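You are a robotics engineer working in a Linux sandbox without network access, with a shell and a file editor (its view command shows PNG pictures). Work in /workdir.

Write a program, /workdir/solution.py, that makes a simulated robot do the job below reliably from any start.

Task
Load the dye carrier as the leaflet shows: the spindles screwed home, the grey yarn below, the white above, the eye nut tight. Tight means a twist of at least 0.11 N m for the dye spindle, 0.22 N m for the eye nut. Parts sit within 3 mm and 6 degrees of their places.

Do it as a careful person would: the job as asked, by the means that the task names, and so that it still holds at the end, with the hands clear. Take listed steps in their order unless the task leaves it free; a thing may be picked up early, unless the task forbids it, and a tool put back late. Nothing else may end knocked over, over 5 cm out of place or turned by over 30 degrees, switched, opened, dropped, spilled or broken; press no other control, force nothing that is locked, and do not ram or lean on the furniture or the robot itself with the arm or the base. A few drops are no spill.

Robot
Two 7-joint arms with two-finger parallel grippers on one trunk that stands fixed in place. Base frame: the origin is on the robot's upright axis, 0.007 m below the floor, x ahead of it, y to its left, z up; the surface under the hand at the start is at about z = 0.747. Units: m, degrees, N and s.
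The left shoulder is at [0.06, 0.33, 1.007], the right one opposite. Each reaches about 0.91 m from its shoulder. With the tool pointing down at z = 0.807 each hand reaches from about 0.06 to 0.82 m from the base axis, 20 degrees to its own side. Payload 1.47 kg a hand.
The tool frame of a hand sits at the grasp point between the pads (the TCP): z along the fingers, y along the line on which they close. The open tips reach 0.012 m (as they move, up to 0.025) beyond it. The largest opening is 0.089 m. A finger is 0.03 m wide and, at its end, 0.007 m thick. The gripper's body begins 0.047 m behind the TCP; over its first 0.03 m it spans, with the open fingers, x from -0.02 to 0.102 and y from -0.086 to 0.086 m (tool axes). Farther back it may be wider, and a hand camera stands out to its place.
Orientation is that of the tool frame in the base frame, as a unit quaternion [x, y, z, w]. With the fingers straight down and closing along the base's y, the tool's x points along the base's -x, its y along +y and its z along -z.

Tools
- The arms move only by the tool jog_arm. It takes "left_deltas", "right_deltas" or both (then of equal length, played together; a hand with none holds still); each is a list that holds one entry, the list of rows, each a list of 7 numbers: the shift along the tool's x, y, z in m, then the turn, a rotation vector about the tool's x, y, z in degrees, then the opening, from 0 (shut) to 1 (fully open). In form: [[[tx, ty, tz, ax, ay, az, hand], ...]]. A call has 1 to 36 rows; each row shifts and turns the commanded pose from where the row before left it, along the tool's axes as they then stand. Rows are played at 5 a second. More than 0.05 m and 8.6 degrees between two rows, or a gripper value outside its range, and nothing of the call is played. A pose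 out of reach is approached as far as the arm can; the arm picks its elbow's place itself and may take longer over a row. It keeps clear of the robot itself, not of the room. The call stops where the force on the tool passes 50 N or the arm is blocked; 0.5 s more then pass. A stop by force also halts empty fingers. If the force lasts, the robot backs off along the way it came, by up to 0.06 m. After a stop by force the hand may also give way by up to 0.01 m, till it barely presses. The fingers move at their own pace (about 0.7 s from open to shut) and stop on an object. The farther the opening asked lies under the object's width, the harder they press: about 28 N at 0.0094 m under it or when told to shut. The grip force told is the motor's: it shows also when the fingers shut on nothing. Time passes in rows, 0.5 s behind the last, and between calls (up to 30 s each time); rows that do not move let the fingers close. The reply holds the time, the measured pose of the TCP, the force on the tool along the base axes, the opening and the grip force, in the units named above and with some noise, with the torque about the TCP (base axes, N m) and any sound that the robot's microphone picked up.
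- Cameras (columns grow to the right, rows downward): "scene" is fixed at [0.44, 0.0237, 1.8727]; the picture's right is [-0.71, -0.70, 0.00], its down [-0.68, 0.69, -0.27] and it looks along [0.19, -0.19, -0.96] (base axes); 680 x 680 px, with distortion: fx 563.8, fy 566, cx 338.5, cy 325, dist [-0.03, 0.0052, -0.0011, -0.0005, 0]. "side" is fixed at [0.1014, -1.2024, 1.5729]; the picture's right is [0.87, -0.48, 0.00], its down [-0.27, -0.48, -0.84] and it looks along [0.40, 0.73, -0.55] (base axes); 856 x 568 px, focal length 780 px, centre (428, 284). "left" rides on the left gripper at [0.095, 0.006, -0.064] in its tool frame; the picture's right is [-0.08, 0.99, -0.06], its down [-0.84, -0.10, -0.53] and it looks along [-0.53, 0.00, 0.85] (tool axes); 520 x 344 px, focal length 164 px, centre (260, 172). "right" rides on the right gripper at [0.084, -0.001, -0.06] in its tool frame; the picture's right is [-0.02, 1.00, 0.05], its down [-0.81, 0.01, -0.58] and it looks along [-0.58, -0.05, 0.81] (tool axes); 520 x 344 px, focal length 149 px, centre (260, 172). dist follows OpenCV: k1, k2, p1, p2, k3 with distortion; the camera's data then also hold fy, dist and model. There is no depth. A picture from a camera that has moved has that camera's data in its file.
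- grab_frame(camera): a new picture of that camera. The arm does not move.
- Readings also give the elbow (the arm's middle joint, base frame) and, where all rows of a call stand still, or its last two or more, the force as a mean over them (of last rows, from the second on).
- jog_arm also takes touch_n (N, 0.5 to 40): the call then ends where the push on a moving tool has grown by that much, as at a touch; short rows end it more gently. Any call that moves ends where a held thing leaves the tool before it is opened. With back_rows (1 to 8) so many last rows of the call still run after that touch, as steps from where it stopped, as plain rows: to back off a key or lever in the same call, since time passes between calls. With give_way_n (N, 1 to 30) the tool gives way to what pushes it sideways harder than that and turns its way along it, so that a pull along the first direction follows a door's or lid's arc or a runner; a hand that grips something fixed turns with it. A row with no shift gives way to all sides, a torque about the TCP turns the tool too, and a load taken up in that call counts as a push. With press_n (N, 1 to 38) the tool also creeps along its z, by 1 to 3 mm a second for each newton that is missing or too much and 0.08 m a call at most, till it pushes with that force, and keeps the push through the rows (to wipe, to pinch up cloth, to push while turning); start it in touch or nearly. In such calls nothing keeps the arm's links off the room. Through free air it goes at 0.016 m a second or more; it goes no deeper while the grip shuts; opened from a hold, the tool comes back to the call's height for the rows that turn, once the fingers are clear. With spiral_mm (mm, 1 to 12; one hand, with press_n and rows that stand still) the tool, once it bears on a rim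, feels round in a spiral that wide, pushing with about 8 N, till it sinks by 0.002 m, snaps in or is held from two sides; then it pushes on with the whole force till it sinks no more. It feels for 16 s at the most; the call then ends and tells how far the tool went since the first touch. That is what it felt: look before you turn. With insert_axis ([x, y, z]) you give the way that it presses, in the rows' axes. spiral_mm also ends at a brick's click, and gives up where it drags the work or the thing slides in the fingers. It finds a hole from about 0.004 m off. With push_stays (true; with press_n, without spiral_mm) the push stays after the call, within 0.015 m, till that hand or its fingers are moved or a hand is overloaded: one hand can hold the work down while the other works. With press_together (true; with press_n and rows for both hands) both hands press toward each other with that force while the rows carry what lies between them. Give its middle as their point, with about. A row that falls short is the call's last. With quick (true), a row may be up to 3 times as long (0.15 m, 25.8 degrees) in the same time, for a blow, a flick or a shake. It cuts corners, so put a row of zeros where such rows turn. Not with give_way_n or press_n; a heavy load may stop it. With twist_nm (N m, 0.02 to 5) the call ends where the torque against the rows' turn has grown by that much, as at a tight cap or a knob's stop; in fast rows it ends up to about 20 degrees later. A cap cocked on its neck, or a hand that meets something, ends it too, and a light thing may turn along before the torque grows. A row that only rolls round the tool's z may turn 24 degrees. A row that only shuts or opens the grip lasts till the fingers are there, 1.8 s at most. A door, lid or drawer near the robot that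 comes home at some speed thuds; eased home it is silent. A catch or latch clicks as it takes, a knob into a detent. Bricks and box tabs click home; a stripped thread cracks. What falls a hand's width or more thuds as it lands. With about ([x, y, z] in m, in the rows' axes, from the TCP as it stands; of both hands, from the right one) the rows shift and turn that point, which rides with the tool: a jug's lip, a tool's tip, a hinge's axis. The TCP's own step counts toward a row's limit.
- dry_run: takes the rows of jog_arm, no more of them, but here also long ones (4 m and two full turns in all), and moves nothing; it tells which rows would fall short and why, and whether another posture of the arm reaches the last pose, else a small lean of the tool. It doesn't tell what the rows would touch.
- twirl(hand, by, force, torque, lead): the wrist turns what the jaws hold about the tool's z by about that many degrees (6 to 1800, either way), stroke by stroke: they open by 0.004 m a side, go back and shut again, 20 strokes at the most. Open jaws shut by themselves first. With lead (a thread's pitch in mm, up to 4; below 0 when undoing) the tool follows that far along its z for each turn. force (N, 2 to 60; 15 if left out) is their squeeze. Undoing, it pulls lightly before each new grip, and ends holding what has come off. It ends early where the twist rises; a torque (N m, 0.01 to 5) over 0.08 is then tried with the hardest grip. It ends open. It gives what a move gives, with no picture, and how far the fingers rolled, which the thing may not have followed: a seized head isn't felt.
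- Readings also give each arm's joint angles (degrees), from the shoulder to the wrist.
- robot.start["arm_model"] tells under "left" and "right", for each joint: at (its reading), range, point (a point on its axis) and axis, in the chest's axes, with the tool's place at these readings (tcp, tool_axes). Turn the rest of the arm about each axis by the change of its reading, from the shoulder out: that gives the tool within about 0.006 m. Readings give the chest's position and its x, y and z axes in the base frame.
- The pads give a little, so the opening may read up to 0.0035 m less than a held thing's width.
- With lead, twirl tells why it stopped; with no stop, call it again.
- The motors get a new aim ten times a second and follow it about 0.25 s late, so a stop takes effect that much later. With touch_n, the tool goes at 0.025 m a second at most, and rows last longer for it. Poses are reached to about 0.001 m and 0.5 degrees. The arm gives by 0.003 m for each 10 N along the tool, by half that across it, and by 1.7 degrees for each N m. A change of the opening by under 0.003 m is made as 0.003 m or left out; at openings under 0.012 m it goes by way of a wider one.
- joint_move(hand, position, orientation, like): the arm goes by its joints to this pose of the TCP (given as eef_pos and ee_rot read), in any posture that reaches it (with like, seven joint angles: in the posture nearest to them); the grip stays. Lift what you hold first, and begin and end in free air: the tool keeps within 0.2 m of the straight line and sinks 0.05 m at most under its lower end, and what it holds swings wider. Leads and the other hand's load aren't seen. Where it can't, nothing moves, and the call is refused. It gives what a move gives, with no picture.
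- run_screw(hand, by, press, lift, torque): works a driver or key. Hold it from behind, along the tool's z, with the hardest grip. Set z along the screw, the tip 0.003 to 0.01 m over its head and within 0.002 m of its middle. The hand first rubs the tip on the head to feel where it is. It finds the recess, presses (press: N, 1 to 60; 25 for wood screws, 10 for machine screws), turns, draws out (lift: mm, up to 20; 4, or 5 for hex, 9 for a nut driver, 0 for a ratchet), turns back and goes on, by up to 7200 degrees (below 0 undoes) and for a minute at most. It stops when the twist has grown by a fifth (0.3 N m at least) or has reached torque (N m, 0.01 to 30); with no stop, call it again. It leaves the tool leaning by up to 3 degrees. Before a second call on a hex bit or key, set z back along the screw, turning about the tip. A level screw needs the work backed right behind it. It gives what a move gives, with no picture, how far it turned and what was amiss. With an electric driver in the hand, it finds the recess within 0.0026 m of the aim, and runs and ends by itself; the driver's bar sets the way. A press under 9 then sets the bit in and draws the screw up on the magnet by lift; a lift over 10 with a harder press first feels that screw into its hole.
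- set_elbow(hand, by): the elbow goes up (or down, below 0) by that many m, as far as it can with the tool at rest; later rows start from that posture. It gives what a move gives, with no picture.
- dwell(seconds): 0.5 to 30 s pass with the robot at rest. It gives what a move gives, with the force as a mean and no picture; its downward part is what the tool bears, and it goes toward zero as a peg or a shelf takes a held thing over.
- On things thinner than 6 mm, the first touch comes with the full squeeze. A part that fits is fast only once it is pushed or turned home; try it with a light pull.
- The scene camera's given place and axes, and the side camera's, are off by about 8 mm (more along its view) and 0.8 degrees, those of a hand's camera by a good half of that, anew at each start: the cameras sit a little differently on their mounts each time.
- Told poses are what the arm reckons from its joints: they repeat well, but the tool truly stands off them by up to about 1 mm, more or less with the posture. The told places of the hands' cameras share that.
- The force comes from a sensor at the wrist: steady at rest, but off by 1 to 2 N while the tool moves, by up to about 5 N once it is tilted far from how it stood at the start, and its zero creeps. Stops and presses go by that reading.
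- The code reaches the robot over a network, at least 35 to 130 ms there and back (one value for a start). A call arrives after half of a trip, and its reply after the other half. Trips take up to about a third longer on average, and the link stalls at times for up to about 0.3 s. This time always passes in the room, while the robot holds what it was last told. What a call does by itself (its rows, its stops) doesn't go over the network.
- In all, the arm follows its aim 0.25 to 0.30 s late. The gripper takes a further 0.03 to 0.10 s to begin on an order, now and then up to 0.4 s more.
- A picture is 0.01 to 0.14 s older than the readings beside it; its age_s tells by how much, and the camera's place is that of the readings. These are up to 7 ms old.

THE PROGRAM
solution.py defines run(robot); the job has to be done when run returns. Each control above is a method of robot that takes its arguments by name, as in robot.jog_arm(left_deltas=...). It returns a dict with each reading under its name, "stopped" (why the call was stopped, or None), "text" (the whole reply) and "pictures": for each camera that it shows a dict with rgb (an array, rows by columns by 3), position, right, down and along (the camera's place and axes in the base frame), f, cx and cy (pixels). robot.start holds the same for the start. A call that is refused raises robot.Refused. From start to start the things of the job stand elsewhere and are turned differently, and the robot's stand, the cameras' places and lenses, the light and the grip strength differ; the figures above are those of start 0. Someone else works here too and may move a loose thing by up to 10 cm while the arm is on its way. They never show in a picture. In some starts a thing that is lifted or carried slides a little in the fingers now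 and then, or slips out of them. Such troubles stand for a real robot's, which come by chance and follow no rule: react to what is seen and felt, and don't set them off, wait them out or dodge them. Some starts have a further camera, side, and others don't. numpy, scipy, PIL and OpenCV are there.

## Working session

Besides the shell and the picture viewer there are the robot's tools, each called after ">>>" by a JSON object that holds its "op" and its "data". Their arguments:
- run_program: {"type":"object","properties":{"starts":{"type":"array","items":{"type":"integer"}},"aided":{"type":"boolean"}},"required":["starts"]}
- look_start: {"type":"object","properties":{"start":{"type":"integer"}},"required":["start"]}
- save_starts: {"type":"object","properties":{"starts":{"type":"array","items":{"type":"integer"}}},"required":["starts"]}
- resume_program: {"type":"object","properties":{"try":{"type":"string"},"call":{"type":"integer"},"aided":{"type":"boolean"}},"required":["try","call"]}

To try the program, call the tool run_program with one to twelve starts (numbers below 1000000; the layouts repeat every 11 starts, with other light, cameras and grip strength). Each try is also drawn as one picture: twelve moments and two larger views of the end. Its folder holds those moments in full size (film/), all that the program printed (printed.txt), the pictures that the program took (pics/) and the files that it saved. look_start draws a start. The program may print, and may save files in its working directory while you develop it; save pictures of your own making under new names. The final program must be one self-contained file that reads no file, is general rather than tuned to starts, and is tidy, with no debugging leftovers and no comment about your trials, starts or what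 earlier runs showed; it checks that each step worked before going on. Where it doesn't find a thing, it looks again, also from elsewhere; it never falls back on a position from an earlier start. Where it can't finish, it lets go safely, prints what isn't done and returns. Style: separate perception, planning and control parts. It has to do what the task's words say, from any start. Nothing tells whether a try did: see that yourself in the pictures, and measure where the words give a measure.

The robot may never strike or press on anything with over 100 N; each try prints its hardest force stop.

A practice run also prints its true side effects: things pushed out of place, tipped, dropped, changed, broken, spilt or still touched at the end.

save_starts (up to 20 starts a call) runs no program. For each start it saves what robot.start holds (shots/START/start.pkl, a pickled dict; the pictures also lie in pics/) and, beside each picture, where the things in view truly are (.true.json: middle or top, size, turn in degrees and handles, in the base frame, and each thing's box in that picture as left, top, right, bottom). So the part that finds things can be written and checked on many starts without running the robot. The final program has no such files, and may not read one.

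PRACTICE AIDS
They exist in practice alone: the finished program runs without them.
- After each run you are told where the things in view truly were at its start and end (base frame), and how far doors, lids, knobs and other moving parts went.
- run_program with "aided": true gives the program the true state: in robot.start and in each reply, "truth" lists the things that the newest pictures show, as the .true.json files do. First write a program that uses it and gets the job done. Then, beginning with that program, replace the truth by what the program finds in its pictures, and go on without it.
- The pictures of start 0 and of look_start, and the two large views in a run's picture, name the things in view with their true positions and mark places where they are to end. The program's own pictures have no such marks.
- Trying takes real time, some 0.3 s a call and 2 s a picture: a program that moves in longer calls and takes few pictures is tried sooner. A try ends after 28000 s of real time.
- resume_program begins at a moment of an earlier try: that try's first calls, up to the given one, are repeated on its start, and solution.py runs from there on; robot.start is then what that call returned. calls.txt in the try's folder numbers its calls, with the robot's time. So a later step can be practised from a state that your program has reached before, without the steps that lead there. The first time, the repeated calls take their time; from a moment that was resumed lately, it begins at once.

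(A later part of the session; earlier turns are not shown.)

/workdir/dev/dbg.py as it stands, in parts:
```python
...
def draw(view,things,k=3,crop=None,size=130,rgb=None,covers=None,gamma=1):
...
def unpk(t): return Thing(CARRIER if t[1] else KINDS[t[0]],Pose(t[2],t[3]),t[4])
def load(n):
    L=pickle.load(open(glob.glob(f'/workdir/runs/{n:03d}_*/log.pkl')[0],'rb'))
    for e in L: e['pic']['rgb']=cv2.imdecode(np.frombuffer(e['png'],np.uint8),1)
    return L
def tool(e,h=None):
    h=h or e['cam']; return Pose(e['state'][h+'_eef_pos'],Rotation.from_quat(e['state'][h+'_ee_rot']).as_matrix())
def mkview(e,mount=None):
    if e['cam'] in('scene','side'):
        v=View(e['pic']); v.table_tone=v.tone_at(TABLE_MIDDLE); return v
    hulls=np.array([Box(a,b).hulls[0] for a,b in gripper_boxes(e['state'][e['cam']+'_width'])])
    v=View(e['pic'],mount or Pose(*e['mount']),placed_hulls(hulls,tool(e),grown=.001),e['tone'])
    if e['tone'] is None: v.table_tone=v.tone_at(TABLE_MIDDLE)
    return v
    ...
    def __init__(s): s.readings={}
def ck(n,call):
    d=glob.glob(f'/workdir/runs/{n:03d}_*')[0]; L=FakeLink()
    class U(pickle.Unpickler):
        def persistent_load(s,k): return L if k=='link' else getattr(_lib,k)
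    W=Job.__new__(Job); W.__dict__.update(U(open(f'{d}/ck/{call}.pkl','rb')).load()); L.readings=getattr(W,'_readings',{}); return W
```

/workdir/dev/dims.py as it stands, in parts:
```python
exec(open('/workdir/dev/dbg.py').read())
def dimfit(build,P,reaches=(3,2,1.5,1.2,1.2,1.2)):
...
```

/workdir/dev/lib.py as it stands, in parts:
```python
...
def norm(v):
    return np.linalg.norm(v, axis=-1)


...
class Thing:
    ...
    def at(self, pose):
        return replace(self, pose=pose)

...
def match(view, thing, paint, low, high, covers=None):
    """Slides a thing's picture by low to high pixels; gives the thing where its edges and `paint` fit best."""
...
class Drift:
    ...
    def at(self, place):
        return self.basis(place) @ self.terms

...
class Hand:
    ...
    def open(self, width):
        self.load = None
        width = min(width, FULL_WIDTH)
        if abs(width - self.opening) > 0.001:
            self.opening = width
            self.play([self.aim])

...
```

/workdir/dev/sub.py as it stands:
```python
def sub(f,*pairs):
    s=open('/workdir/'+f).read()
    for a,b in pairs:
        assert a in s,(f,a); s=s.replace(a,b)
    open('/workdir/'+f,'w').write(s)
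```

>>> {"op": "run_program", "data": {"starts": [0,1,2,3,5,6,7,8,9,10], "aided": true}}

```text
start 0: the program ran to its end; ended at 690 s after 392 calls; force stops 0; side effects: none; picture: runs/025_start0/film.png
truly, at the start (base frame, m): carrier base middle [0.716, -0.155, 0.836], turned 36.0 degrees; grey trial package middle [0.55, 0.154, 0.77], turned 141.0 degrees; white trial package middle [0.756, -0.358, 0.77], turned 83.0 degrees; package spacer middle [0.635, -0.406, 0.751], turned 79.0 degrees; sealing cone middle [0.476, -0.366, 0.753], turned -107.0 degrees; grey trial package middle [0.473, 0.287, 0.77], turned 71.0 degrees; white trial package middle [0.563, -0.471, 0.77], turned -132.0 degrees; package spacer middle [0.554, 0.27, 0.751], turned -117.0 degrees; sealing cone middle [0.842, 0.182, 0.753], turned 169.0 degrees; grey trial package middle [0.717, 0.186, 0.77], turned 60.0 degrees; white trial package middle [0.638, -0.574, 0.77], turned 92.0 degrees; package spacer middle [0.505, -0.211, 0.751], turned -65.0 degrees; sealing cone middle [0.867, -0.515, 0.753], turned -155.0 degrees; star plate middle [0.77, -0.483, 0.763], turned -75.0 degrees; thick washer middle [0.633, 0.3, 0.751], turned 169.0 degrees; dye spindle middle [0.814, 0.245, 0.759], turned 74.0 degrees
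truly, at the end (base frame, m): carrier base middle [0.524, -0.05, 0.836], turned 38.0 degrees; grey trial package middle [0.55, 0.154, 0.77], turned 141.0 degrees; white trial package middle [0.756, -0.358, 0.77], turned 83.0 degrees; package spacer middle [0.635, -0.406, 0.751], turned 79.0 degrees; sealing cone middle [0.476, -0.366, 0.753], turned -107.0 degrees; grey trial package middle [0.473, 0.287, 0.77], turned 71.0 degrees; white trial package middle [0.563, -0.471, 0.77], turned -132.0 degrees; package spacer middle [0.554, 0.27, 0.751], turned -117.0 degrees; sealing cone middle [0.842, 0.182, 0.753], turned 169.0 degrees; grey trial package middle [0.717, 0.186, 0.77], turned 60.0 degrees; white trial package middle [0.638, -0.574, 0.77], turned 92.0 degrees; package spacer middle [0.505, -0.211, 0.751], turned -65.0 degrees; sealing cone middle [0.867, -0.515, 0.753], turned -155.0 degrees; star plate middle [0.77, -0.483, 0.763], turned -75.0 degrees; thick washer middle [0.633, 0.3, 0.751], turned 169.0 degrees; dye spindle middle [0.72, 0.397, 0.759], turned 104.0 degrees
Trouble: the dye spindle slipped out of the left hand.
Trouble: there is no way to take a dye spindle.
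^^^^^^^^^^^^^^^^^^^^^^^
SystemError: dev stop: ('there is no way to take a dye spindle',)

start 1: the program ran to its end; ended at 517 s after 265 calls; force stops 0; side effects: none; picture: runs/025_start1/film.png
truly, at the start (base frame, m): carrier base middle [0.679, 0.078, 0.832], turned -87.0 degrees; grey trial package middle [0.857, 0.155, 0.769], turned 122.0 degrees; white trial package middle [0.606, -0.154, 0.769], turned 158.0 degrees; package spacer middle [0.762, -0.087, 0.751], turned 91.0 degrees; sealing cone middle [0.564, -0.11, 0.753], turned 33.0 degrees; grey trial package middle [0.469, -0.014, 0.769], turned 55.0 degrees; white trial package middle [0.542, 0.464, 0.769], turned 20.0 degrees; package spacer middle [0.667, 0.449, 0.751], turned -115.0 degrees; sealing cone middle [0.507, 0.249, 0.753], turned -17.0 degrees; grey trial package middle [0.859, 0.005, 0.769], turned 30.0 degrees; white trial package middle [0.758, 0.445, 0.769], turned 83.0 degrees; package spacer middle [0.745, -0.369, 0.751], turned 69.0 degrees; sealing cone middle [0.608, -0.296, 0.753], turned 32.0 degrees; star plate middle [0.746, -0.316, 0.764], turned -111.0 degrees; thick washer middle [0.685, 0.562, 0.751], turned 177.0 degrees; dye spindle middle [0.636, 0.446, 0.763], turned 127.0 degrees
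truly, at the end (base frame, m): carrier base middle [0.448, 0.112, 0.832], turned -86.0 degrees; grey trial package middle [0.857, 0.155, 0.769], turned 122.0 degrees; white trial package middle [0.606, -0.154, 0.769], turned 158.0 degrees; package spacer middle [0.762, -0.087, 0.751], turned 91.0 degrees; sealing cone middle [0.564, -0.11, 0.753], turned 33.0 degrees; grey trial package middle [0.469, -0.014, 0.769], turned 55.0 degrees; white trial package middle [0.542, 0.464, 0.769], turned 20.0 degrees; package spacer middle [0.667, 0.449, 0.751], turned -115.0 degrees; sealing cone middle [0.507, 0.249, 0.753], turned -16.0 degrees; grey trial package middle [0.859, 0.005, 0.769], turned 30.0 degrees; white trial package middle [0.758, 0.445, 0.769], turned 83.0 degrees; package spacer middle [0.745, -0.369, 0.751], turned 69.0 degrees; sealing cone middle [0.608, -0.296, 0.753], turned 32.0 degrees; star plate middle [0.746, -0.316, 0.764], turned -111.0 degrees; thick washer middle [0.685, 0.562, 0.751], turned 177.0 degrees; dye spindle middle [0.636, 0.446, 0.763], turned 127.0 degrees
Trouble: the right hand fell short of its aim.
Trouble: the right hand fell short of its aim.
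^^^^^^^^^^^^^^^^^^^^^^^^
SystemError: dev stop: ('the right hand fell short of its aim',)

start 2: the program ran to its end; ended at 305 s after 148 calls; force stops 0; side effects: none; picture: runs/025_start2/film.png
truly, at the start (base frame, m): carrier base middle [0.668, -0.059, 0.829], turned 40.0 degrees; grey trial package middle [0.475, -0.112, 0.763], turned 152.0 degrees; white trial package middle [0.582, -0.36, 0.763], turned -121.0 degrees; package spacer middle [0.488, 0.248, 0.745], turned -176.0 degrees; sealing cone middle [0.7, -0.325, 0.747], turned 82.0 degrees; grey trial package middle [0.593, 0.43, 0.763], turned -102.0 degrees; white trial package middle [0.732, 0.309, 0.763], turned -5.0 degrees; package spacer middle [0.801, 0.171, 0.745], turned -179.0 degrees; sealing cone middle [0.477, -0.212, 0.747], turned -94.0 degrees; grey trial package middle [0.813, 0.384, 0.763], turned -158.0 degrees; white trial package middle [0.661, -0.237, 0.763], turned -19.0 degrees; package spacer middle [0.59, 0.255, 0.745], turned -55.0 degrees; sealing cone middle [0.697, -0.388, 0.747], turned -116.0 degrees; star plate middle [0.811, -0.4, 0.757], turned -92.0 degrees; thick washer middle [0.565, -0.194, 0.745], turned 108.0 degrees; dye spindle middle [0.846, -0.056, 0.753], turned -8.0 degrees
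truly, at the end (base frame, m): carrier base middle [0.563, -0.014, 0.829], turned 39.0 degrees; grey trial package middle [0.475, -0.112, 0.763], turned 152.0 degrees; white trial package middle [0.582, -0.36, 0.763], turned -121.0 degrees; package spacer middle [0.488, 0.248, 0.745], turned -176.0 degrees; sealing cone middle [0.7, -0.325, 0.747], turned 82.0 degrees; grey trial package middle [0.593, 0.43, 0.763], turned -102.0 degrees; white trial package middle [0.732, 0.309, 0.763], turned -5.0 degrees; package spacer middle [0.801, 0.171, 0.745], turned -179.0 degrees; sealing cone middle [0.477, -0.212, 0.747], turned -94.0 degrees; grey trial package middle [0.813, 0.384, 0.763], turned -158.0 degrees; white trial package middle [0.661, -0.237, 0.763], turned -19.0 degrees; package spacer middle [0.59, 0.255, 0.745], turned -55.0 degrees; sealing cone middle [0.697, -0.388, 0.747], turned -116.0 degrees; star plate middle [0.811, -0.4, 0.757], turned -92.0 degrees; thick washer middle [0.565, -0.194, 0.745], turned 108.0 degrees; dye spindle middle [0.846, -0.056, 0.753], turned -8.0 degrees
Trouble: the right hand fell short of its aim.
Trouble: there is no room to take the spindle by its collar.
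^^^^^^^^^^
SystemError: dev stop: ('there is no room to take the spindle by its collar',)

start 3: the program ran to its end; ended at 1279 s after 764 calls; force stops 0; side effects: none; picture: runs/025_start3/film.png
truly, at the start (base frame, m): carrier base middle [0.65, 0.069, 0.822], turned -84.0 degrees; grey trial package middle [0.796, 0.371, 0.757], turned 17.0 degrees; white trial package middle [0.67, -0.073, 0.757], turned -1.0 degrees; package spacer middle [0.541, 0.46, 0.74], turned -104.0 degrees; sealing cone middle [0.532, -0.136, 0.742], turned -12.0 degrees; grey trial package middle [0.742, -0.112, 0.757], turned 103.0 degrees; white trial package middle [0.782, 0.072, 0.757], turned -146.0 degrees; package spacer middle [0.546, -0.054, 0.74], turned -77.0 degrees; sealing cone middle [0.615, -0.341, 0.742], turned -57.0 degrees; grey trial package middle [0.427, 0.221, 0.757], turned 167.0 degrees; white trial package middle [0.503, 0.277, 0.757], turned 145.0 degrees; package spacer middle [0.779, 0.161, 0.74], turned -62.0 degrees; sealing cone middle [0.642, -0.453, 0.742], turned -26.0 degrees; star plate middle [0.753, -0.323, 0.752], turned -83.0 degrees; thick washer middle [0.596, 0.325, 0.739], turned 109.0 degrees; dye spindle middle [0.584, 0.464, 0.747], turned -166.0 degrees
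truly, at the end (base frame, m): carrier base middle [0.482, 0.089, 0.822], turned -88.0 degrees; grey trial package middle [0.455, 0.037, 0.794], turned -74.0 degrees; white trial package middle [0.45, 0.139, 0.846], turned 64.0 degrees; package spacer middle [0.542, 0.091, 0.82], turned -113.0 degrees; sealing cone middle [0.541, 0.091, 0.875], turned -41.0 degrees; grey trial package middle [0.451, 0.139, 0.794], turned -180.0 degrees; white trial package middle [0.455, 0.037, 0.846], turned 143.0 degrees; package spacer middle [0.45, 0.139, 0.82], turned -12.0 degrees; sealing cone middle [0.451, 0.138, 0.875], turned 31.0 degrees; grey trial package middle [0.541, 0.091, 0.794], turned -170.0 degrees; white trial package middle [0.541, 0.091, 0.846], turned 147.0 degrees; package spacer middle [0.455, 0.036, 0.82], turned -136.0 degrees; sealing cone middle [0.455, 0.036, 0.875], turned 78.0 degrees; star plate middle [0.497, 0.09, 0.884], turned -87.0 degrees; thick washer middle [0.482, 0.088, 0.891], turned 48.0 degrees; dye spindle middle [0.45, 0.139, 0.823], turned -147.0 degrees
Trouble: the white package slipped out of the left hand.
Trouble: the thick washer slipped out of the left hand.
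^^^^^^^^^^^^^^^^^^^
SystemError: dev stop: ('the eye nut slipped out of the right hand',)

start 5: the program ran to its end; ended at 1358 s after 834 calls; force stops 0; side effects: none; picture: runs/025_start5/film.png
truly, at the start (base frame, m): carrier base middle [0.643, 0.049, 0.831], turned -97.0 degrees; grey trial package middle [0.702, -0.172, 0.762], turned 40.0 degrees; white trial package middle [0.482, 0.293, 0.762], turned 132.0 degrees; package spacer middle [0.788, 0.097, 0.743], turned -161.0 degrees; sealing cone middle [0.822, -0.207, 0.745], turned 24.0 degrees; grey trial package middle [0.465, -0.051, 0.762], turned 122.0 degrees; white trial package middle [0.479, 0.157, 0.762], turned -78.0 degrees; package spacer middle [0.561, 0.303, 0.743], turned 68.0 degrees; sealing cone middle [0.526, -0.282, 0.745], turned -100.0 degrees; grey trial package middle [0.612, 0.367, 0.762], turned 158.0 degrees; white trial package middle [0.808, 0.218, 0.762], turned 121.0 degrees; package spacer middle [0.905, 0.336, 0.743], turned 123.0 degrees; sealing cone middle [0.734, 0.388, 0.745], turned 83.0 degrees; star plate middle [0.782, -0.353, 0.755], turned -94.0 degrees; thick washer middle [0.707, -0.258, 0.743], turned 158.0 degrees; dye spindle middle [0.69, 0.461, 0.751], turned -15.0 degrees
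truly, at the end (base frame, m): carrier base middle [0.562, 0.004, 0.831], turned -94.0 degrees; grey trial package middle [0.625, -0.001, 0.801], turned 48.0 degrees; white trial package middle [0.535, 0.06, 0.857], turned 68.0 degrees; package spacer middle [0.526, -0.048, 0.829], turned 129.0 degrees; sealing cone middle [0.625, -0.001, 0.887], turned 40.0 degrees; grey trial package middle [0.527, -0.049, 0.801], turned 8.0 degrees; white trial package middle [0.526, -0.048, 0.857], turned -143.0 degrees; package spacer middle [0.535, 0.061, 0.829], turned 175.0 degrees; sealing cone middle [0.527, -0.049, 0.887], turned -49.0 degrees; grey trial package middle [0.534, 0.06, 0.801], turned -116.0 degrees; white trial package middle [0.625, -0.001, 0.857], turned 112.0 degrees; package spacer middle [0.625, -0.001, 0.829], turned 102.0 degrees; sealing cone middle [0.534, 0.061, 0.887], turned 14.0 degrees; star plate middle [0.578, 0.002, 0.898], turned -95.0 degrees; thick washer middle [0.562, 0.004, 0.905], turned 164.0 degrees; dye spindle middle [0.625, -0.001, 0.832], turned -68.0 degrees
Trouble: the star plate slipped out of the right hand.
The carrier is loaded.

start 6: the program ran to its end; ended at 1150 s after 731 calls; force stops 0; side effects: none; picture: runs/025_start6/film.png
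truly, at the start (base frame, m): carrier base middle [0.698, 0.161, 0.833], turned -173.0 degrees; grey trial package middle [0.734, -0.012, 0.764], turned 27.0 degrees; white trial package middle [0.535, 0.368, 0.764], turned -171.0 degrees; package spacer middle [0.495, 0.549, 0.745], turned 158.0 degrees; sealing cone middle [0.757, 0.471, 0.747], turned -71.0 degrees; grey trial package middle [0.594, -0.133, 0.764], turned 139.0 degrees; white trial package middle [0.452, -0.003, 0.764], turned 62.0 degrees; package spacer middle [0.824, 0.556, 0.745], turned -26.0 degrees; sealing cone middle [0.468, -0.289, 0.747], turned 135.0 degrees; grey trial package middle [0.305, 0.434, 0.764], turned -99.0 degrees; white trial package middle [0.416, 0.407, 0.764], turned 16.0 degrees; package spacer middle [0.606, -0.027, 0.745], turned 110.0 degrees; sealing cone middle [0.532, -0.11, 0.747], turned -105.0 degrees; star plate middle [0.738, -0.296, 0.757], turned -76.0 degrees; thick washer middle [0.67, -0.233, 0.745], turned 161.0 degrees; dye spindle middle [0.496, 0.171, 0.753], turned -168.0 degrees
truly, at the end (base frame, m): carrier base middle [0.467, 0.065, 0.833], turned -177.0 degrees; grey trial package middle [0.47, 0.003, 0.803], turned -52.0 degrees; white trial package middle [0.411, 0.094, 0.859], turned 122.0 degrees; package spacer middle [0.41, 0.094, 0.831], turned -38.0 degrees; sealing cone middle [0.47, 0.002, 0.889], turned -127.0 degrees; grey trial package middle [0.41, 0.093, 0.803], turned -118.0 degrees; white trial package middle [0.47, 0.002, 0.859], turned 84.0 degrees; package spacer middle [0.47, 0.001, 0.831], turned -134.0 degrees; sealing cone middle [0.519, 0.099, 0.889], turned 168.0 degrees; grey trial package middle [0.52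, 0.099, 0.803], turned -117.0 degrees; white trial package middle [0.519, 0.1, 0.859], turned 0.0 degrees; package spacer middle [0.519, 0.1, 0.831], turned 110.0 degrees; sealing cone middle [0.411, 0.094, 0.889], turned -121.0 degrees; star plate middle [0.479, 0.074, 0.9], turned -56.0 degrees; thick washer middle [0.466, 0.065, 0.906], turned -135.0 degrees; dye spindle middle [0.52, 0.1, 0.834], turned 46.0 degrees
Trouble: there is no way to take the eye nut.
Trouble: there is no way to take the eye nut.
^^^^^^^^^^^^^^^^^^^^^^^^^
SystemError: dev stop: ('there is no way to take the eye nut',)

start 7: the program ran to its end; ended at 315 s after 161 calls; force stops 0; side effects: none; picture: runs/025_start7/film.png
truly, at the start (base frame, m): carrier base middle [0.688, -0.105, 0.833], turned 65.0 degrees; grey trial package middle [0.799, -0.259, 0.769], turned 128.0 degrees; white trial package middle [0.471, 0.011, 0.769], turned -33.0 degrees; package spacer middle [0.703, -0.393, 0.751], turned 26.0 degrees; sealing cone middle [0.623, 0.273, 0.753], turned 116.0 degrees; grey trial package middle [0.786, 0.057, 0.769], turned -165.0 degrees; white trial package middle [0.574, -0.291, 0.769], turned 179.0 degrees; package spacer middle [0.44, -0.212, 0.751], turned 175.0 degrees; sealing cone middle [0.687, -0.54, 0.753], turned 141.0 degrees; grey trial package middle [0.586, -0.505, 0.769], turned 81.0 degrees; white trial package middle [0.514, 0.137, 0.769], turned -128.0 degrees; package spacer middle [0.757, 0.202, 0.751], turned -105.0 degrees; sealing cone middle [0.486, 0.321, 0.753], turned 146.0 degrees; star plate middle [0.763, -0.461, 0.763], turned -88.0 degrees; thick washer middle [0.542, -0.431, 0.75], turned 110.0 degrees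; dye spindle middle [0.541, -0.122, 0.759], turned 162.0 degrees
truly, at the end (base frame, m): carrier base middle [0.525, -0.053, 0.833], turned 68.0 degrees; grey trial package middle [0.799, -0.259, 0.769], turned 128.0 degrees; white trial package middle [0.381, 0.107, 0.769], turned -30.0 degrees; package spacer middle [0.703, -0.393, 0.751], turned 26.0 degrees; sealing cone middle [0.623, 0.273, 0.753], turned 116.0 degrees; grey trial package middle [0.786, 0.057, 0.769], turned -165.0 degrees; white trial package middle [0.574, -0.291, 0.769], turned 179.0 degrees; package spacer middle [0.44, -0.212, 0.751], turned 175.0 degrees; sealing cone middle [0.687, -0.54, 0.753], turned 141.0 degrees; grey trial package middle [0.586, -0.505, 0.769], turned 81.0 degrees; white trial package middle [0.514, 0.137, 0.769], turned -128.0 degrees; package spacer middle [0.757, 0.202, 0.751], turned -105.0 degrees; sealing cone middle [0.486, 0.321, 0.753], turned 146.0 degrees; star plate middle [0.763, -0.461, 0.763], turned -88.0 degrees; thick washer middle [0.542, -0.431, 0.75], turned 110.0 degrees; dye spindle middle [0.572, -0.016, 0.835], turned 61.0 degrees
Trouble: there is no room to take the spindle by its collar.
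Trouble: there is no room to take the spindle by its collar.
^^^^^^^^^^
SystemError: dev stop: ('there is no room to take the spindle by its collar',)

start 8: the program ran to its end; ended at 366 s after 217 calls; force stops 0; side effects: dc spindle1 is still touched; picture: runs/025_start8/film.png
truly, at the start (base frame, m): carrier base middle [0.746, -0.149, 0.829], turned 71.0 degrees; grey trial package middle [0.72, 0.11, 0.758], turned 21.0 degrees; white trial package middle [0.505, 0.253, 0.758], turned -178.0 degrees; package spacer middle [0.622, -0.542, 0.739], turned -11.0 degrees; sealing cone middle [0.715, -0.313, 0.741], turned 105.0 degrees; grey trial package middle [0.52, -0.118, 0.758], turned -110.0 degrees; white trial package middle [0.448, -0.066, 0.758], turned -58.0 degrees; package spacer middle [0.722, 0.202, 0.739], turned 25.0 degrees; sealing cone middle [0.47, 0.148, 0.741], turned -61.0 degrees; grey trial package middle [0.566, -0.468, 0.758], turned 67.0 degrees; white trial package middle [0.622, -0.363, 0.758], turned 77.0 degrees; package spacer middle [0.557, -0.217, 0.739], turned -118.0 degrees; sealing cone middle [0.602, 0.089, 0.741], turned 86.0 degrees; star plate middle [0.803, -0.557, 0.751], turned -87.0 degrees; thick washer middle [0.714, -0.393, 0.738], turned -141.0 degrees; dye spindle middle [0.83, 0.171, 0.747], turned 177.0 degrees
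truly, at the end (base frame, m): carrier base middle [0.447, -0.129, 0.829], turned 72.0 degrees; grey trial package middle [0.72, 0.11, 0.758], turned 21.0 degrees; white trial package middle [0.505, 0.253, 0.758], turned -178.0 degrees; package spacer middle [0.622, -0.542, 0.739], turned -11.0 degrees; sealing cone middle [0.715, -0.313, 0.741], turned 105.0 degrees; grey trial package middle [0.384, 0.231, 0.758], turned -75.0 degrees; white trial package middle [0.364, 0.093, 0.758], turned -38.0 degrees; package spacer middle [0.722, 0.202, 0.739], turned 25.0 degrees; sealing cone middle [0.47, 0.148, 0.741], turned -61.0 degrees; grey trial package middle [0.566, -0.468, 0.758], turned 67.0 degrees; white trial package middle [0.622, -0.363, 0.758], turned 77.0 degrees; package spacer middle [0.506, -0.344, 0.739], turned -133.0 degrees; sealing cone middle [0.602, 0.089, 0.741], turned 86.0 degrees; star plate middle [0.803, -0.557, 0.751], turned -87.0 degrees; thick washer middle [0.714, -0.393, 0.738], turned -141.0 degrees; dye spindle middle [0.83, 0.171, 0.747], turned 177.0 degrees
Trouble: the hands met.
Trouble: there is no place for the dye spindle.
^^^^^^^^^^^^^^^^^^^^^^^
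SystemError: dev stop: ('there is no place for the dye spindle',)

start 9: the program ran to its end; ended at 995 s after 590 calls; force stops 0; side effects: none; picture: runs/025_start9/film.png
truly, at the start (base frame, m): carrier base middle [0.637, -0.085, 0.816], turned -75.0 degrees; grey trial package middle [0.805, 0.264, 0.752], turned -21.0 degrees; white trial package middle [0.697, -0.234, 0.752], turned -94.0 degrees; package spacer middle [0.447, 0.105, 0.735], turned -43.0 degrees; sealing cone middle [0.892, -0.373, 0.737], turned 112.0 degrees; grey trial package middle [0.465, -0.095, 0.752], turned -25.0 degrees; white trial package middle [0.526, -0.484, 0.752], turned -120.0 degrees; package spacer middle [0.779, -0.35, 0.735], turned 153.0 degrees; sealing cone middle [0.719, 0.172, 0.737], turned 49.0 degrees; grey trial package middle [0.398, 0.013, 0.752], turned -35.0 degrees; white trial package middle [0.493, -0.019, 0.752], turned 35.0 degrees; package spacer middle [0.595, -0.296, 0.735], turned 173.0 degrees; sealing cone middle [0.626, 0.366, 0.737], turned 84.0 degrees; star plate middle [0.739, -0.51, 0.747], turned -99.0 degrees; thick washer middle [0.8, -0.266, 0.734], turned 62.0 degrees; dye spindle middle [0.501, 0.386, 0.742], turned -176.0 degrees
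truly, at the end (base frame, m): carrier base middle [0.525, -0.037, 0.816], turned -79.0 degrees; grey trial package middle [0.506, -0.092, 0.788], turned -99.0 degrees; white trial package middle [0.507, -0.092, 0.841], turned -73.0 degrees; package spacer middle [0.582, -0.026, 0.814], turned -39.0 degrees; sealing cone middle [0.892, -0.373, 0.737], turned 112.0 degrees; grey trial package middle [0.583, -0.026, 0.788], turned -83.0 degrees; white trial package middle [0.486, 0.007, 0.841], turned -146.0 degrees; package spacer middle [0.506, -0.092, 0.814], turned 87.0 degrees; sealing cone middle [0.719, 0.172, 0.737], turned 49.0 degrees; grey trial package middle [0.486, 0.007, 0.788], turned -31.0 degrees; white trial package middle [0.582, -0.026, 0.841], turned -22.0 degrees; package spacer middle [0.486, 0.008, 0.814], turned -86.0 degrees; sealing cone middle [0.629, 0.025, 0.737], turned 24.0 degrees; star plate middle [0.739, -0.51, 0.747], turned -99.0 degrees; thick washer middle [0.8, -0.266, 0.734], turned 62.0 degrees; dye spindle middle [0.583, -0.025, 0.817], turned 90.0 degrees
Trouble: the grey package isn't where it was.
Trouble: the white package slipped out of the right hand.
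^^^^^^^^^^^^^^^
SystemError: dev stop: ('the sealing cone slipped out of the left hand',)

start 10: the program ran to its end; ended at 177 s after 92 calls; force stops 0; side effects: none; picture: runs/025_start10/film.png
truly, at the start (base frame, m): carrier base middle [0.741, -0.17, 0.828], turned -84.0 degrees; grey trial package middle [0.503, -0.425, 0.765], turned -167.0 degrees; white trial package middle [0.704, -0.305, 0.765], turned -124.0 degrees; package spacer middle [0.508, 0.172, 0.748], turned -96.0 degrees; sealing cone middle [0.403, -0.499, 0.75], turned 23.0 degrees; grey trial package middle [0.627, 0.176, 0.765], turned -79.0 degrees; white trial package middle [0.414, -0.134, 0.765], turned -19.0 degrees; package spacer middle [0.908, -0.343, 0.748], turned -101.0 degrees; sealing cone middle [0.51, -0.211, 0.75], turned -39.0 degrees; grey trial package middle [0.789, 0.035, 0.765], turned -81.0 degrees; white trial package middle [0.475, 0.075, 0.765], turned -103.0 degrees; package spacer middle [0.754, 0.168, 0.748], turned -21.0 degrees; sealing cone middle [0.395, 0.227, 0.75], turned -83.0 degrees; star plate middle [0.789, -0.441, 0.76], turned -91.0 degrees; thick washer middle [0.566, -0.074, 0.747], turned 36.0 degrees; dye spindle middle [0.868, 0.316, 0.755], turned -123.0 degrees
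truly, at the end (base frame, m): carrier base middle [0.541, -0.032, 0.828], turned -82.0 degrees; grey trial package middle [0.503, -0.425, 0.765], turned -167.0 degrees; white trial package middle [0.704, -0.305, 0.765], turned -124.0 degrees; package spacer middle [0.508, 0.172, 0.748], turned -96.0 degrees; sealing cone middle [0.403, -0.499, 0.75], turned 23.0 degrees; grey trial package middle [0.627, 0.176, 0.765], turned -79.0 degrees; white trial package middle [0.414, -0.134, 0.765], turned -19.0 degrees; package spacer middle [0.908, -0.343, 0.748], turned -101.0 degrees; sealing cone middle [0.51, -0.211, 0.75], turned -39.0 degrees; grey trial package middle [0.789, 0.035, 0.765], turned -81.0 degrees; white trial package middle [0.374, 0.112, 0.765], turned -107.0 degrees; package spacer middle [0.754, 0.168, 0.748], turned -21.0 degrees; sealing cone middle [0.395, 0.227, 0.75], turned -83.0 degrees; star plate middle [0.789, -0.441, 0.76], turned -91.0 degrees; thick washer middle [0.577, -0.285, 0.747], turned 15.0 degrees; dye spindle middle [0.868, 0.316, 0.755], turned -123.0 degrees
Trouble: there is no way to take the dye spindle.
Trouble: there is no way to take the dye spindle.
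^^^^^^^^^^^^^^^^^^^^^
SystemError: dev stop: ('there is no way to take the dye spindle',)
```

```bash
cd /workdir; cat > sm <<'E'
#!/bin/bash
# sm first last : summary of runs
for n in $(seq $1 $2); do d=$(ls -d /workdir/runs/$(printf %03d $n)_*); echo "== $(basename $d) $(grep CHECKPOINT.*step $d/trace.txt | tail -1)"; awk '/CHECKPOINT.*step/{s=$4" "$5} /^[0-9]/{c=$1} /^MISHAP/{print "  ",c,s,$0} /^[A-Za-z]*Error/&&!/SystemError/{print}' $d/trace.txt | cut -c1-170; grep -i "thud\|crack\|heard\|microph" $d/trace.txt | sed 's/ [-0-9. ]* F .*q7//' | cut -c1-150 | head -5; done
E
chmod +x sm; ./sm 25 34
```

```text
==  /workdir/runs/025_start9/trace.txt:CHECKPOINT 577 step 19 stack sealing cone
   18 0 prepare MISHAP the grey package isn't where it was
   531 17 stack MISHAP the white package slipped out of the right hand
   590 19 stack MISHAP the sealing cone slipped out of the left hand
/workdir/runs/025_start9/trace.txt:531 907.1 r travel/swing/joint_move 40.7 dq=16 heard: thud stopped (right hand): the held thing left the tool; the 
/workdir/runs/025_start9/trace.txt:590 995.3 l travel/swing/joint_move 22.0  heard: thud stopped (left hand): the held thing left the tool; the comman
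==  
==  
==  
==  
==  
==  
==  
==  
==  basename: extra operand ‘/workdir/runs/025_start10’
Try 'basename --help' for more information.
grep: /workdir/runs/025_start0: Is a directory
grep: /workdir/runs/025_start1: Is a directory
grep: /workdir/runs/025_start10: Is a directory
grep: /workdir/runs/025_start2: Is a directory
grep: /workdir/runs/025_start3: Is a directory
grep: /workdir/runs/025_start5: Is a directory
grep: /workdir/runs/025_start6: Is a directory
grep: /workdir/runs/025_start7: Is a directory
grep: /workdir/runs/025_start8: Is a directory
awk: warning: command line argument `/workdir/runs/025_start0' is a directory: skipped
awk: warning: command line argument `/workdir/runs/025_start1' is a directory: skipped
awk: warning: command line argument `/workdir/runs/025_start10' is a directory: skipped
awk: warning: command line argument `/workdir/runs/025_start2' is a directory: skipped
awk: warning: command line argument `/workdir/runs/025_start3' is a directory: skipped
awk: warning: command line argument `/workdir/runs/025_start5' is a directory: skipped
awk: warning: command line argument `/workdir/runs/025_start6' is a directory: skipped
awk: warning: command line argument `/workdir/runs/025_start7' is a directory: skipped
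awk: warning: command line argument `/workdir/runs/025_start8' is a directory: skipped
grep: /workdir/runs/025_start0: Is a directory
grep: /workdir/runs/025_start1: Is a directory
grep: /workdir/runs/025_start10: Is a directory
grep: /workdir/runs/025_start2: Is a directory
grep: /workdir/runs/025_start3: Is a directory
grep: /workdir/runs/025_start5: Is a directory
grep: /workdir/runs/025_start6: Is a directory
grep: /workdir/runs/025_start7: Is a directory
grep: /workdir/runs/025_start8: Is a directory
ls: cannot access '/workdir/runs/026_*': No such file or directory
basename: missing operand
Try 'basename --help' for more information.
grep: /trace.txt: No such file or directory
awk: fatal: cannot open file `/trace.txt' for reading: No such file or directory
grep: /trace.txt: No such file or directory
ls: cannot access '/workdir/runs/027_*': No such file or directory
basename: missing operand
Try 'basename --help' for more information.
grep: /trace.txt: No such file or directory
awk: fatal: cannot open file `/trace.txt' for reading: No such file or directory
grep: /trace.txt: No such file or directory
ls: cannot access '/workdir/runs/028_*': No such file or directory
basename: missing operand
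Try 'basename --help' for more information.
grep: /trace.txt: No such file or directory
awk: fatal: cannot open file `/trace.txt' for reading: No such file or directory
grep: /trace.txt: No such file or directory
ls: cannot access '/workdir/runs/029_*': No such file or directory
basename: missing operand
Try 'basename --help' for more information.
grep: /trace.txt: No such file or directory
awk: fatal: cannot open file `/trace.txt' for reading: No such file or directory
grep: /trace.txt: No such file or directory
ls: cannot access '/workdir/runs/030_*': No such file or directory
basename: missing operand
Try 'basename --help' for more information.
grep: /trace.txt: No such file or directory
awk: fatal: cannot open file `/trace.txt' for reading: No such file or directory
grep: /trace.txt: No such file or directory
ls: cannot access '/workdir/runs/031_*': No such file or directory
basename: missing operand
Try 'basename --help' for more information.
grep: /trace.txt: No such file or directory
awk: fatal: cannot open file `/trace.txt' for reading: No such file or directory
grep: /trace.txt: No such file or directory
ls: cannot access '/workdir/runs/032_*': No such file or directory
basename: missing operand
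Try 'basename --help' for more information.
grep: /trace.txt: No such file or directory
awk: fatal: cannot open file `/trace.txt' for reading: No such file or directory
grep: /trace.txt: No such file or directory
ls: cannot access '/workdir/runs/033_*': No such file or directory
basename: missing operand
Try 'basename --help' for more information.
grep: /trace.txt: No such file or directory
awk: fatal: cannot open file `/trace.txt' for reading: No such file or directory
grep: /trace.txt: No such file or directory
ls: cannot access '/workdir/runs/034_*': No such file or directory
basename: missing operand
Try 'basename --help' for more information.
grep: /trace.txt: No such file or directory
awk: fatal: cannot open file `/trace.txt' for reading: No such file or directory
grep: /trace.txt: No such file or directory
```

```bash
cd /workdir && cat > sm <<'E'
#!/bin/bash
# sm N : summary of the runs of batch N
for d in $(ls -dv /workdir/runs/$(printf %03d $1)_*); do echo "== $(basename $d) $(grep CHECKPOINT.*step $d/trace.txt | tail -1)"; awk '/CHECKPOINT.*step/{s=$4" "$5; k=$2} /^[0-9]/{c=$1} /^MISHAP/{print "  ",c,"(ck "k")",s,$0} /^[A-Za-z]*Error/&&!/SystemError/{print} /heard/&&!/left the tool/{print "   ",$1,$4,substr($0,index($0,"heard"),30)}' $d/trace.txt | cut -c1-170; done
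E
cat > t <<'E'
#!/bin/bash
# t [batch [start]] : print trace of a run (default last)
if [ -n "$1" ]; then d=$(ls -d /workdir/runs/$(printf %03d $1)_start${2:-*}); else d=$(ls -d /workdir/runs/*/ | tail -1); fi
if grep -q "^SystemError" $d/trace.txt; then sed '/^Traceback/,$d' $d/trace.txt; else cat $d/trace.txt; fi | sed -e 's/carrier base//; s/z=\[-\?0.0, -\?0.0, 1.0\]//; s/persist\///; s/; the comman.*//; s/stopped in row/ST/; s/ (\(left\|right\) hand)//' | cut -c1-190
E
cat > tr <<'E'
#!/bin/bash
# tr batch start from to
/workdir/t $1 $2 | awk -v a=$3 -v b=$4 '/^[0-9]/{c=$1} c>=a&&c<=b' | sed 's/ T [-0-9. ]* w / w /'
E
chmod +x tr; rm ts
python3 - <<'E'
exec(open('/workdir/dev/sub.py').read())
sub('dev/dbg.py',("def load(n):","def load(n,s='*'):"),("{n:03d}_*/log.pkl","{n:03d}_start{s}/log.pkl"),("def ck(n,call):","def ck(n,s,call):"),("{n:03d}_*')[0]","{n:03d}_start{s}')[0]"))
E
./sm 25; for s in 3 5 9 6 0; do echo S$s; ./t 25 $s | grep LOAD | sed 's/rot \[[-0-9.]*, \([-0-9.]*\).*\] sc/r \1 sc/; s/ LOAD//' | awk '{gsub(/[][,]/,""); n=NF; if (($4^2+$6^2>9)|| $8^2>16) print}'; done
```

```text
== 025_start0 CHECKPOINT 278 step 7 start_spindle 
   187 (ck 161) 4 start_spindle MISHAP the dye spindle slipped out of the left hand
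   334 (ck 278) 7 start_spindle MISHAP there is no way to take a dye spindle
   392 (ck 278) 7 start_spindle MISHAP there is no way to take a dye spindle
== 025_start1 CHECKPOINT 236 step 6 tighten_spindle 
   38 (ck 0) 0 prepare MISHAP the right hand fell short of its aim
   241 (ck 236) 6 tighten_spindle MISHAP the right hand fell short of its aim
   255 (ck 236) 6 tighten_spindle MISHAP the right hand fell short of its aim
== 025_start2 CHECKPOINT 143 step 3 tighten_spindle 
   25 (ck 0) 0 prepare MISHAP the right hand fell short of its aim
   143 (ck 143) 3 tighten_spindle MISHAP there is no room to take the spindle by its collar
   148 (ck 143) 3 tighten_spindle MISHAP there is no room to take the spindle by its collar
== 025_start3 CHECKPOINT 751 step 24 start_nut 
   607 (ck 585) 18 stack MISHAP the white package slipped out of the left hand
   728 (ck 717) 23 stack MISHAP the thick washer slipped out of the left hand
   763 (ck 751) 24 start_nut MISHAP the eye nut slipped out of the right hand
== 025_start5 CHECKPOINT 830 step 27 park 
   700 (ck 693) 22 stack MISHAP the star plate slipped out of the right hand
== 025_start6 CHECKPOINT 724 step 24 start_nut 
   724 (ck 724) 24 start_nut MISHAP there is no way to take the eye nut
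   729 (ck 724) 24 start_nut MISHAP there is no way to take the eye nut
   730 (ck 724) 24 start_nut MISHAP there is no way to take the eye nut
== 025_start7 CHECKPOINT 155 step 3 tighten_spindle 
   155 (ck 155) 3 tighten_spindle MISHAP there is no room to take the spindle by its collar
   160 (ck 155) 3 tighten_spindle MISHAP there is no room to take the spindle by its collar
   161 (ck 155) 3 tighten_spindle MISHAP there is no room to take the spindle by its collar
== 025_start8 CHECKPOINT 191 step 4 start_spindle 
   211 (ck 191) 4 start_spindle MISHAP the hands met
   214 (ck 191) 4 start_spindle MISHAP there is no place for the dye spindle
   217 (ck 191) 4 start_spindle MISHAP there is no place for the dye spindle
== 025_start9 CHECKPOINT 577 step 19 stack sealing cone
   18 (ck 0) 0 prepare MISHAP the grey package isn't where it was
   531 (ck 523) 17 stack MISHAP the white package slipped out of the right hand
   590 (ck 577) 19 stack MISHAP the sealing cone slipped out of the left hand
== 025_start10 CHECKPOINT 87 step 1 start_spindle 
   87 (ck 87) 1 start_spindle MISHAP there is no way to take the dye spindle
   91 (ck 87) 1 start_spindle MISHAP there is no way to take the dye spindle
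   92 (ck 87) 1 start_spindle MISHAP there is no way to take the dye spindle
S3
S5
   eye nut d 0.6 -0.0 1.4 r 4.6 sc=0.91 TRUE 219.5 106.8 -71.0
S9
   dye spindle d 2.8 0.0 1.4 r 1.4 sc=0.83 TRUE 0.1 -0.1 2.9
S6
S0
```

```bash
cd /workdir && cat > dev/loads.py <<'E'
import re,glob,sys,numpy as np
for f in sorted(glob.glob(f'/workdir/runs/{int(sys.argv[1]):03d}_*/trace.txt')):
    out=[];E=[]
    for l in open(f):
        if l[0].isdigit(): c=l.split()[0]
        m=re.match(r'\s+LOAD (.*) d (\[.*?\]) rot (\[.*?\]) sc=(\S+) TRUE (\[.*?\])',l)
        if m:
            d,r,t=(np.array(eval(m[i])) for i in(2,3,5)); ok=np.linalg.norm(t)<30 and 'star' not in m[1]
            if ok: E.append(d-t)
            if np.linalg.norm(d)>3 or abs(r[1])>4 or ok and np.linalg.norm(t)>2 or float(m[4])<.55: out.append(f'   {c} {m[1]} d={d[[0,2]]} r={r[1]} sc={m[4]} true={t if ok else ""}')
    print(f.split('/')[-2],'err mean',np.round(np.mean(E,0),1) if E else '','sd',np.round(np.std(E,0),1) if E else ''); print(*out,sep='\n',end='\n' if out else '')
E
python3 dev/loads.py 25; echo; ./tr 25 0 168 190 | grep -v "/open"; ./tr 25 8 196 212| grep -v "/open"
```

```text
025_start0 err mean  sd 
025_start1 err mean  sd 
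025_start10 err mean  sd 
025_start2 err mean  sd 
025_start3 err mean [ 0.7 -0.2 -1.1] sd [1.3 0.6 1.5]
   157 dye spindle d=[0.  0.3] r=2.9 sc=0.67 true=[-2.5  0.4  4.8]
   345 grey package d=[-0.7  0.8] r=-1.0 sc=0.78 true=[-2.5 -0.1  2.9]
   378 grey package d=[-0.8  1.7] r=-0.7 sc=0.67 true=[-3.1  0.4  4.6]
   421 grey package d=[-0.3  1.7] r=-0.8 sc=0.75 true=[-2.3  0.6  3.8]
   553 white package d=[-0.3  1.5] r=-0.8 sc=0.83 true=[-2.6 -0.4  3.9]
   576 white package d=[-0.3  1.4] r=-1.1 sc=0.79 true=[-2.5  0.8  4. ]
025_start5 err mean [ 0.6 -0.  -0. ] sd [1.1 0.7 1.2]
   476 package spacer d=[-0.4  1.4] r=2.6 sc=0.87 true=[-1.4  1.   1.6]
   511 package spacer d=[0.4 0.1] r=-0.5 sc=0.53 true=[-0.2  1.5 -0.7]
   621 sealing cone d=[0.6 0.8] r=1.0 sc=0.69 true=[-2.4  0.3  4. ]
   741 thick washer d=[0.  0.1] r=1.2 sc=0.51 true=[-1.2 -1.3  0.6]
   763 eye nut d=[0.6 1.4] r=4.6 sc=0.91 true=
025_start6 err mean [-0.2 -0.1 -0.3] sd [0.9 0.4 0.8]
   110 dye spindle d=[-0.7 -0.9] r=-0.1 sc=0.83 true=[-1.5 -0.6 -1.6]
   176 dye spindle d=[0.7 1.1] r=1.8 sc=0.42 true=
025_start7 err mean [-0.4 -0.  -0.9] sd [0.6 0.2 0.9]
   98 dye spindle d=[-1.5  1. ] r=2.7 sc=0.79 true=[-1.8  0.3  2.8]
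025_start8 err mean  sd 
   204 dye spindle d=[-0.9 -0.8] r=-1.1 sc=0.39 true=
025_start9 err mean [-0.1 -0.2  1.1] sd [1.  0.4 1. ]
   99 dye spindle d=[2.8 1.4] r=1.4 sc=0.83 true=[ 0.1 -0.1  2.9]
   114 dye spindle d=[-0.8 -0.7] r=1.5 sc=0.89 true=[ 0.5 -0.1 -2.3]
   361 grey package d=[-2.3  1.4] r=-1.4 sc=0.78 true=[-1.8  0.7 -0.8]
   411 package spacer d=[-1.9  1.2] r=2.3 sc=0.85 true=[-2.   0.8 -0.6]

168 327.6 l travel/swing/joint_move 0.741 0.1201 0.8604 F -0.7 0.5 0.0 w 0.0883 q7 38.1 
169 PIC 19 left shift/pick/look
   SEE True dye spindle m=[0.718, 0.1114, 0.7681] yaw=-70.5 z=[-0.94, -0.332, 0.081] s=0.9875 sc=0.89 moved [-0.5, -0.0, -0.3] err [1.0, -74.6, -1.9]
170 330.4 l pick/descend/move 0.7426 0.1197 0.8318 F -0.7 0.7 0.3 w 0.0333 q7 38.2 
171 332.0 l pick/descend/move 0.7418 0.1206 0.8278 F -0.6 0.7 0.2 w 0.0333 q7 38.2 
172 334.6 l pick/descend/feel 0.7449 0.1214 0.7839 F -0.9 0.5 0.0 w 0.0333 q7 38.3 
173 335.6 l shift/pick/grip 0.7448 0.1215 0.7836 F -1.3 0.6 0.7 w 0.0156 q7 38.3 
174 337.2 l shift/pick/move 0.7404 0.1195 0.8585 F -0.4 0.6 -1.3 w 0.0156 q7 38.2 
175 339.5 l travel/swing/joint_move 0.5772 0.4418 0.8549 F -0.3 0.7 -1.5 w 0.0156 q7 50.3 
176 340.5 l shift/lay_down/move 0.577 0.4424 0.8197 F -0.7 0.7 -1.1 w 0.0156 q7 52.0 
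177 342.7 l shift/lay_down/feel 0.5769 0.4418 0.783 F -0.5 0.6 -1.3 w 0.0156 q7 54.1 
178 344.4 l shift/lay_down/feel 0.5774 0.4418 0.7792 F -0.8 0.6 -0.2 w 0.0156 q7 54.0  ST 5: TOUCH
180 346.8 l shift/lay_down/move 0.5683 0.4323 0.8532 F -1.0 0.7 -0.3 w 0.0279 q7 52.0 
182 349.2 l travel/swing/joint_move 0.5698 0.4347 0.8547 F -0.6 0.9 -0.1 w 0.0883 q7 40.3 
183 PIC 20 left fetch/pick/look
   SEE True dye spindle m=[0.5595, 0.4233, 0.7599] yaw=-42.1 z=[-0.67, -0.741, -0.058] s=0.9875 sc=0.75 moved [-0.5, 0.8, -0.0] err [-73.5, 123.3, 8.9]
184 351.1 l pick/descend/move 0.5711 0.4356 0.8237 F -0.6 0.6 0.1 w 0.0333 q7 39.4 
185 353.5 l pick/descend/feel 0.5718 0.4371 0.7792 F -0.6 0.7 0.0 w 0.0333 q7 39.6 
186 354.7 l fetch/pick/grip 0.5717 0.4369 0.7792 F -0.5 0.3 0.0 w 0.0156 q7 39.6 
187 355.9 l fetch/pick/move 0.5707 0.4354 0.8364 F -0.8 0.4 0.0 w 0.0 q7 39.2  ST 4: the held thing left the tool
MISHAP the dye spindle slipped out of the left hand
CHECKPOINT 187 mishap
189 358.3 l recover/let_go 0.569 0.4336 0.8962 F -0.5 0.6 -0.3 w 0.012 q7 38.8 
190 360.6 l travel/swing/joint_move 0.0913 0.7045 1.0586 F -0.7 0.8 -0.1 w 0.012 q7 0.6 
196 334.3 l swing/swing/joint_move 0.4701 0.5998 0.9694 F 0.0 0.2 0.0 w 0.0884 q7 -12.1 
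197 336.8 l swing/swing/joint_move 0.6067 0.1605 0.8508 F 0.0 0.1 0.1 w 0.0884 q7 -24.7 
198 PIC 21 left fetch/pick/look
   SEE True dye spindle m=[0.5914, 0.1701, 0.7505] yaw=-123.6 z=[-0.827, 0.551, -0.11] s=1.0373 sc=0.51 moved [-8.0, 6.1, -4.0] err [-10.6, 81.1, 9.5]
199 339.3 l pick/descend/move 0.6041 0.1623 0.8158 F -0.1 0.0 0.1 w 0.0343 q7 -19.4 
200 341.9 l pick/descend/feel 0.6068 0.1595 0.7708 F -0.1 0.2 0.0 w 0.0343 q7 -19.5 
201 343.1 l fetch/pick/grip 0.6069 0.1594 0.771 F 0.0 -0.3 0.3 w 0.0169 q7 -19.5 
202 344.7 l fetch/pick/move 0.602 0.1628 0.8457 F 0.0 0.3 -1.7 w 0.0169 q7 -19.0 
203 348.6 l travel/swing/joint_move 0.4198 -0.1016 1.0827 F -0.7 -0.1 -2.1 w 0.0169 q7 44.9 
204 PIC 22 left start_spindle/pass_over/look
   LOAD dye spindle d [-0.9, 0.0, -0.8] rot [-0.0, -1.1, 0.0] sc=0.39 TRUE [274.7, 27.2, 9.1]
206 351.1 r travel/swing/joint_move 0.1195 -0.6773 1.0572 F 0.2 0.0 -0.3 w 0.0369 q7 16.1 
207 353.8 r swing/swing/joint_move 0.4558 -0.5305 1.2305 F -0.5 -0.1 -0.2 w 0.0369 q7 22.1 
208 355.7 r swing/swing/joint_move 0.4879 -0.1381 1.4165 F -0.2 0.2 -0.4 w 0.0369 q7 27.1 
209 357.1 r travel/swing/joint_move 0.42 -0.1207 1.2186 F 0.0 0.2 0.2 w 0.0369 q7 30.7 dq=8
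210 358.0 r start_spindle/pass_over/move 0.4198 -0.1166 1.2142 F -0.4 -0.3 0.6 w 0.0369 q7 31.4 
211 359.9 r start_spindle/pass_over/feel 0.4197 -0.1167 1.1964 F -0.4 0.8 1.3 w 0.0372 q7 31.5  ST 7: TOUCH
MISHAP the hands met
CHECKPOINT 211 mishap
```

```bash
cd /workdir && cat > /tmp/a.py <<'E'
exec(open('/workdir/dev/dbg.py').read())
for s in (0,1,2,3,5,6,7,8,9,10):
    L=load(25,s); tr={t['name']:t for t in L[0]['truth']}
    sc=[t[4] for t in L[1]['things'] if t[0]=='carrier base'][0]; cal=[t[4] for t in L[-1]['things'] if t[0]=='carrier base'][0]
    b=tr['carrier base']; print(s,'true',round(b['size'][0]/.19,3),round(b['size'][2]/.18,3),'survey',round(sc,3),'cal',round(cal,3),'table',round(L[-1]['table'],4),b['foot_top_z'],tr['grey trial package']['size'],tr['package spacer']['size'],[e['mount'][0]*1000 for e in L if e['cam']=='left'][-1].round(1))
L=load(25,8); ims=[]
e=L[21]; v=mkview(e); sp=min([unpk(t) for t in e['things'] if t[0]=='dye spindle'],key=lambda t:norm(t.middle-(.59,.17,.75)))
ims.append(draw(v,[],2,rgb=e['pic']['rgb']))
e=L[22]; v=mkview(e); ld=unpk(e['load']); ims.append(draw(v,[ld.at(tool(e)@ld.pose)],2,rgb=e['pic']['rgb']))
cv2.imwrite('/workdir/v/a.png',np.vstack(ims)[:,:,::-1])
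E
python3 /tmp/a.py
```

```text
0 true 0.989 0.994 survey 0.988 cal 0.987 table 0.7471 [0.747, 0.925] [0.054, 0.054, 0.046] [0.048, 0.048, 0.009] [ 2.1 -2.  -2.3]
1 true 0.942 0.944 survey 0.94 cal 0.931 table 0.7473 [0.747, 0.917] [0.051, 0.051, 0.043] [0.045, 0.045, 0.008] [-0.5 -3.6 -3.5]
2 true 0.979 0.983 survey 0.96 cal 0.972 table 0.7408 [0.741, 0.917] [0.053, 0.053, 0.045] [0.047, 0.047, 0.009] [ 0.6  3.6 14.1]
3 true 0.958 0.956 survey 0.925 cal 0.952 table 0.7356 [0.735, 0.908] [0.052, 0.052, 0.044] [0.046, 0.046, 0.009] [-1.2  4.7 -7.8]
5 true 1.026 1.028 survey 1.001 cal 1.013 table 0.739 [0.738, 0.923] [0.055, 0.055, 0.047] [0.049, 0.049, 0.009] [-1.4  5.7  0.1]
6 true 1.021 1.022 survey 1.009 cal 1.019 table 0.7408 [0.74, 0.925] [0.055, 0.055, 0.047] [0.049, 0.049, 0.009] [ 0.8 -5.4 -2.8]
7 true 0.963 0.967 survey 0.96 cal 0.961 table 0.747 [0.747, 0.92] [0.052, 0.052, 0.044] [0.046, 0.046, 0.009] [-0.3 -0.1 -5.1]
8 true 1.053 1.056 survey 1.037 cal 1.05 table 0.7341 [0.734, 0.924] [0.057, 0.057, 0.049] [0.051, 0.051, 0.009] [  2.2  -1.  -12.4]
9 true 0.947 0.95 survey 0.931 cal 0.936 table 0.7307 [0.73, 0.901] [0.051, 0.051, 0.044] [0.046, 0.046, 0.009] [ 3.2 -2.9 -9.2]
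10 true 0.942 0.944 survey 0.939 cal 0.946 table 0.7436 [0.743, 0.913] [0.051, 0.051, 0.043] [0.045, 0.045, 0.008] [0. 0. 0.]
```

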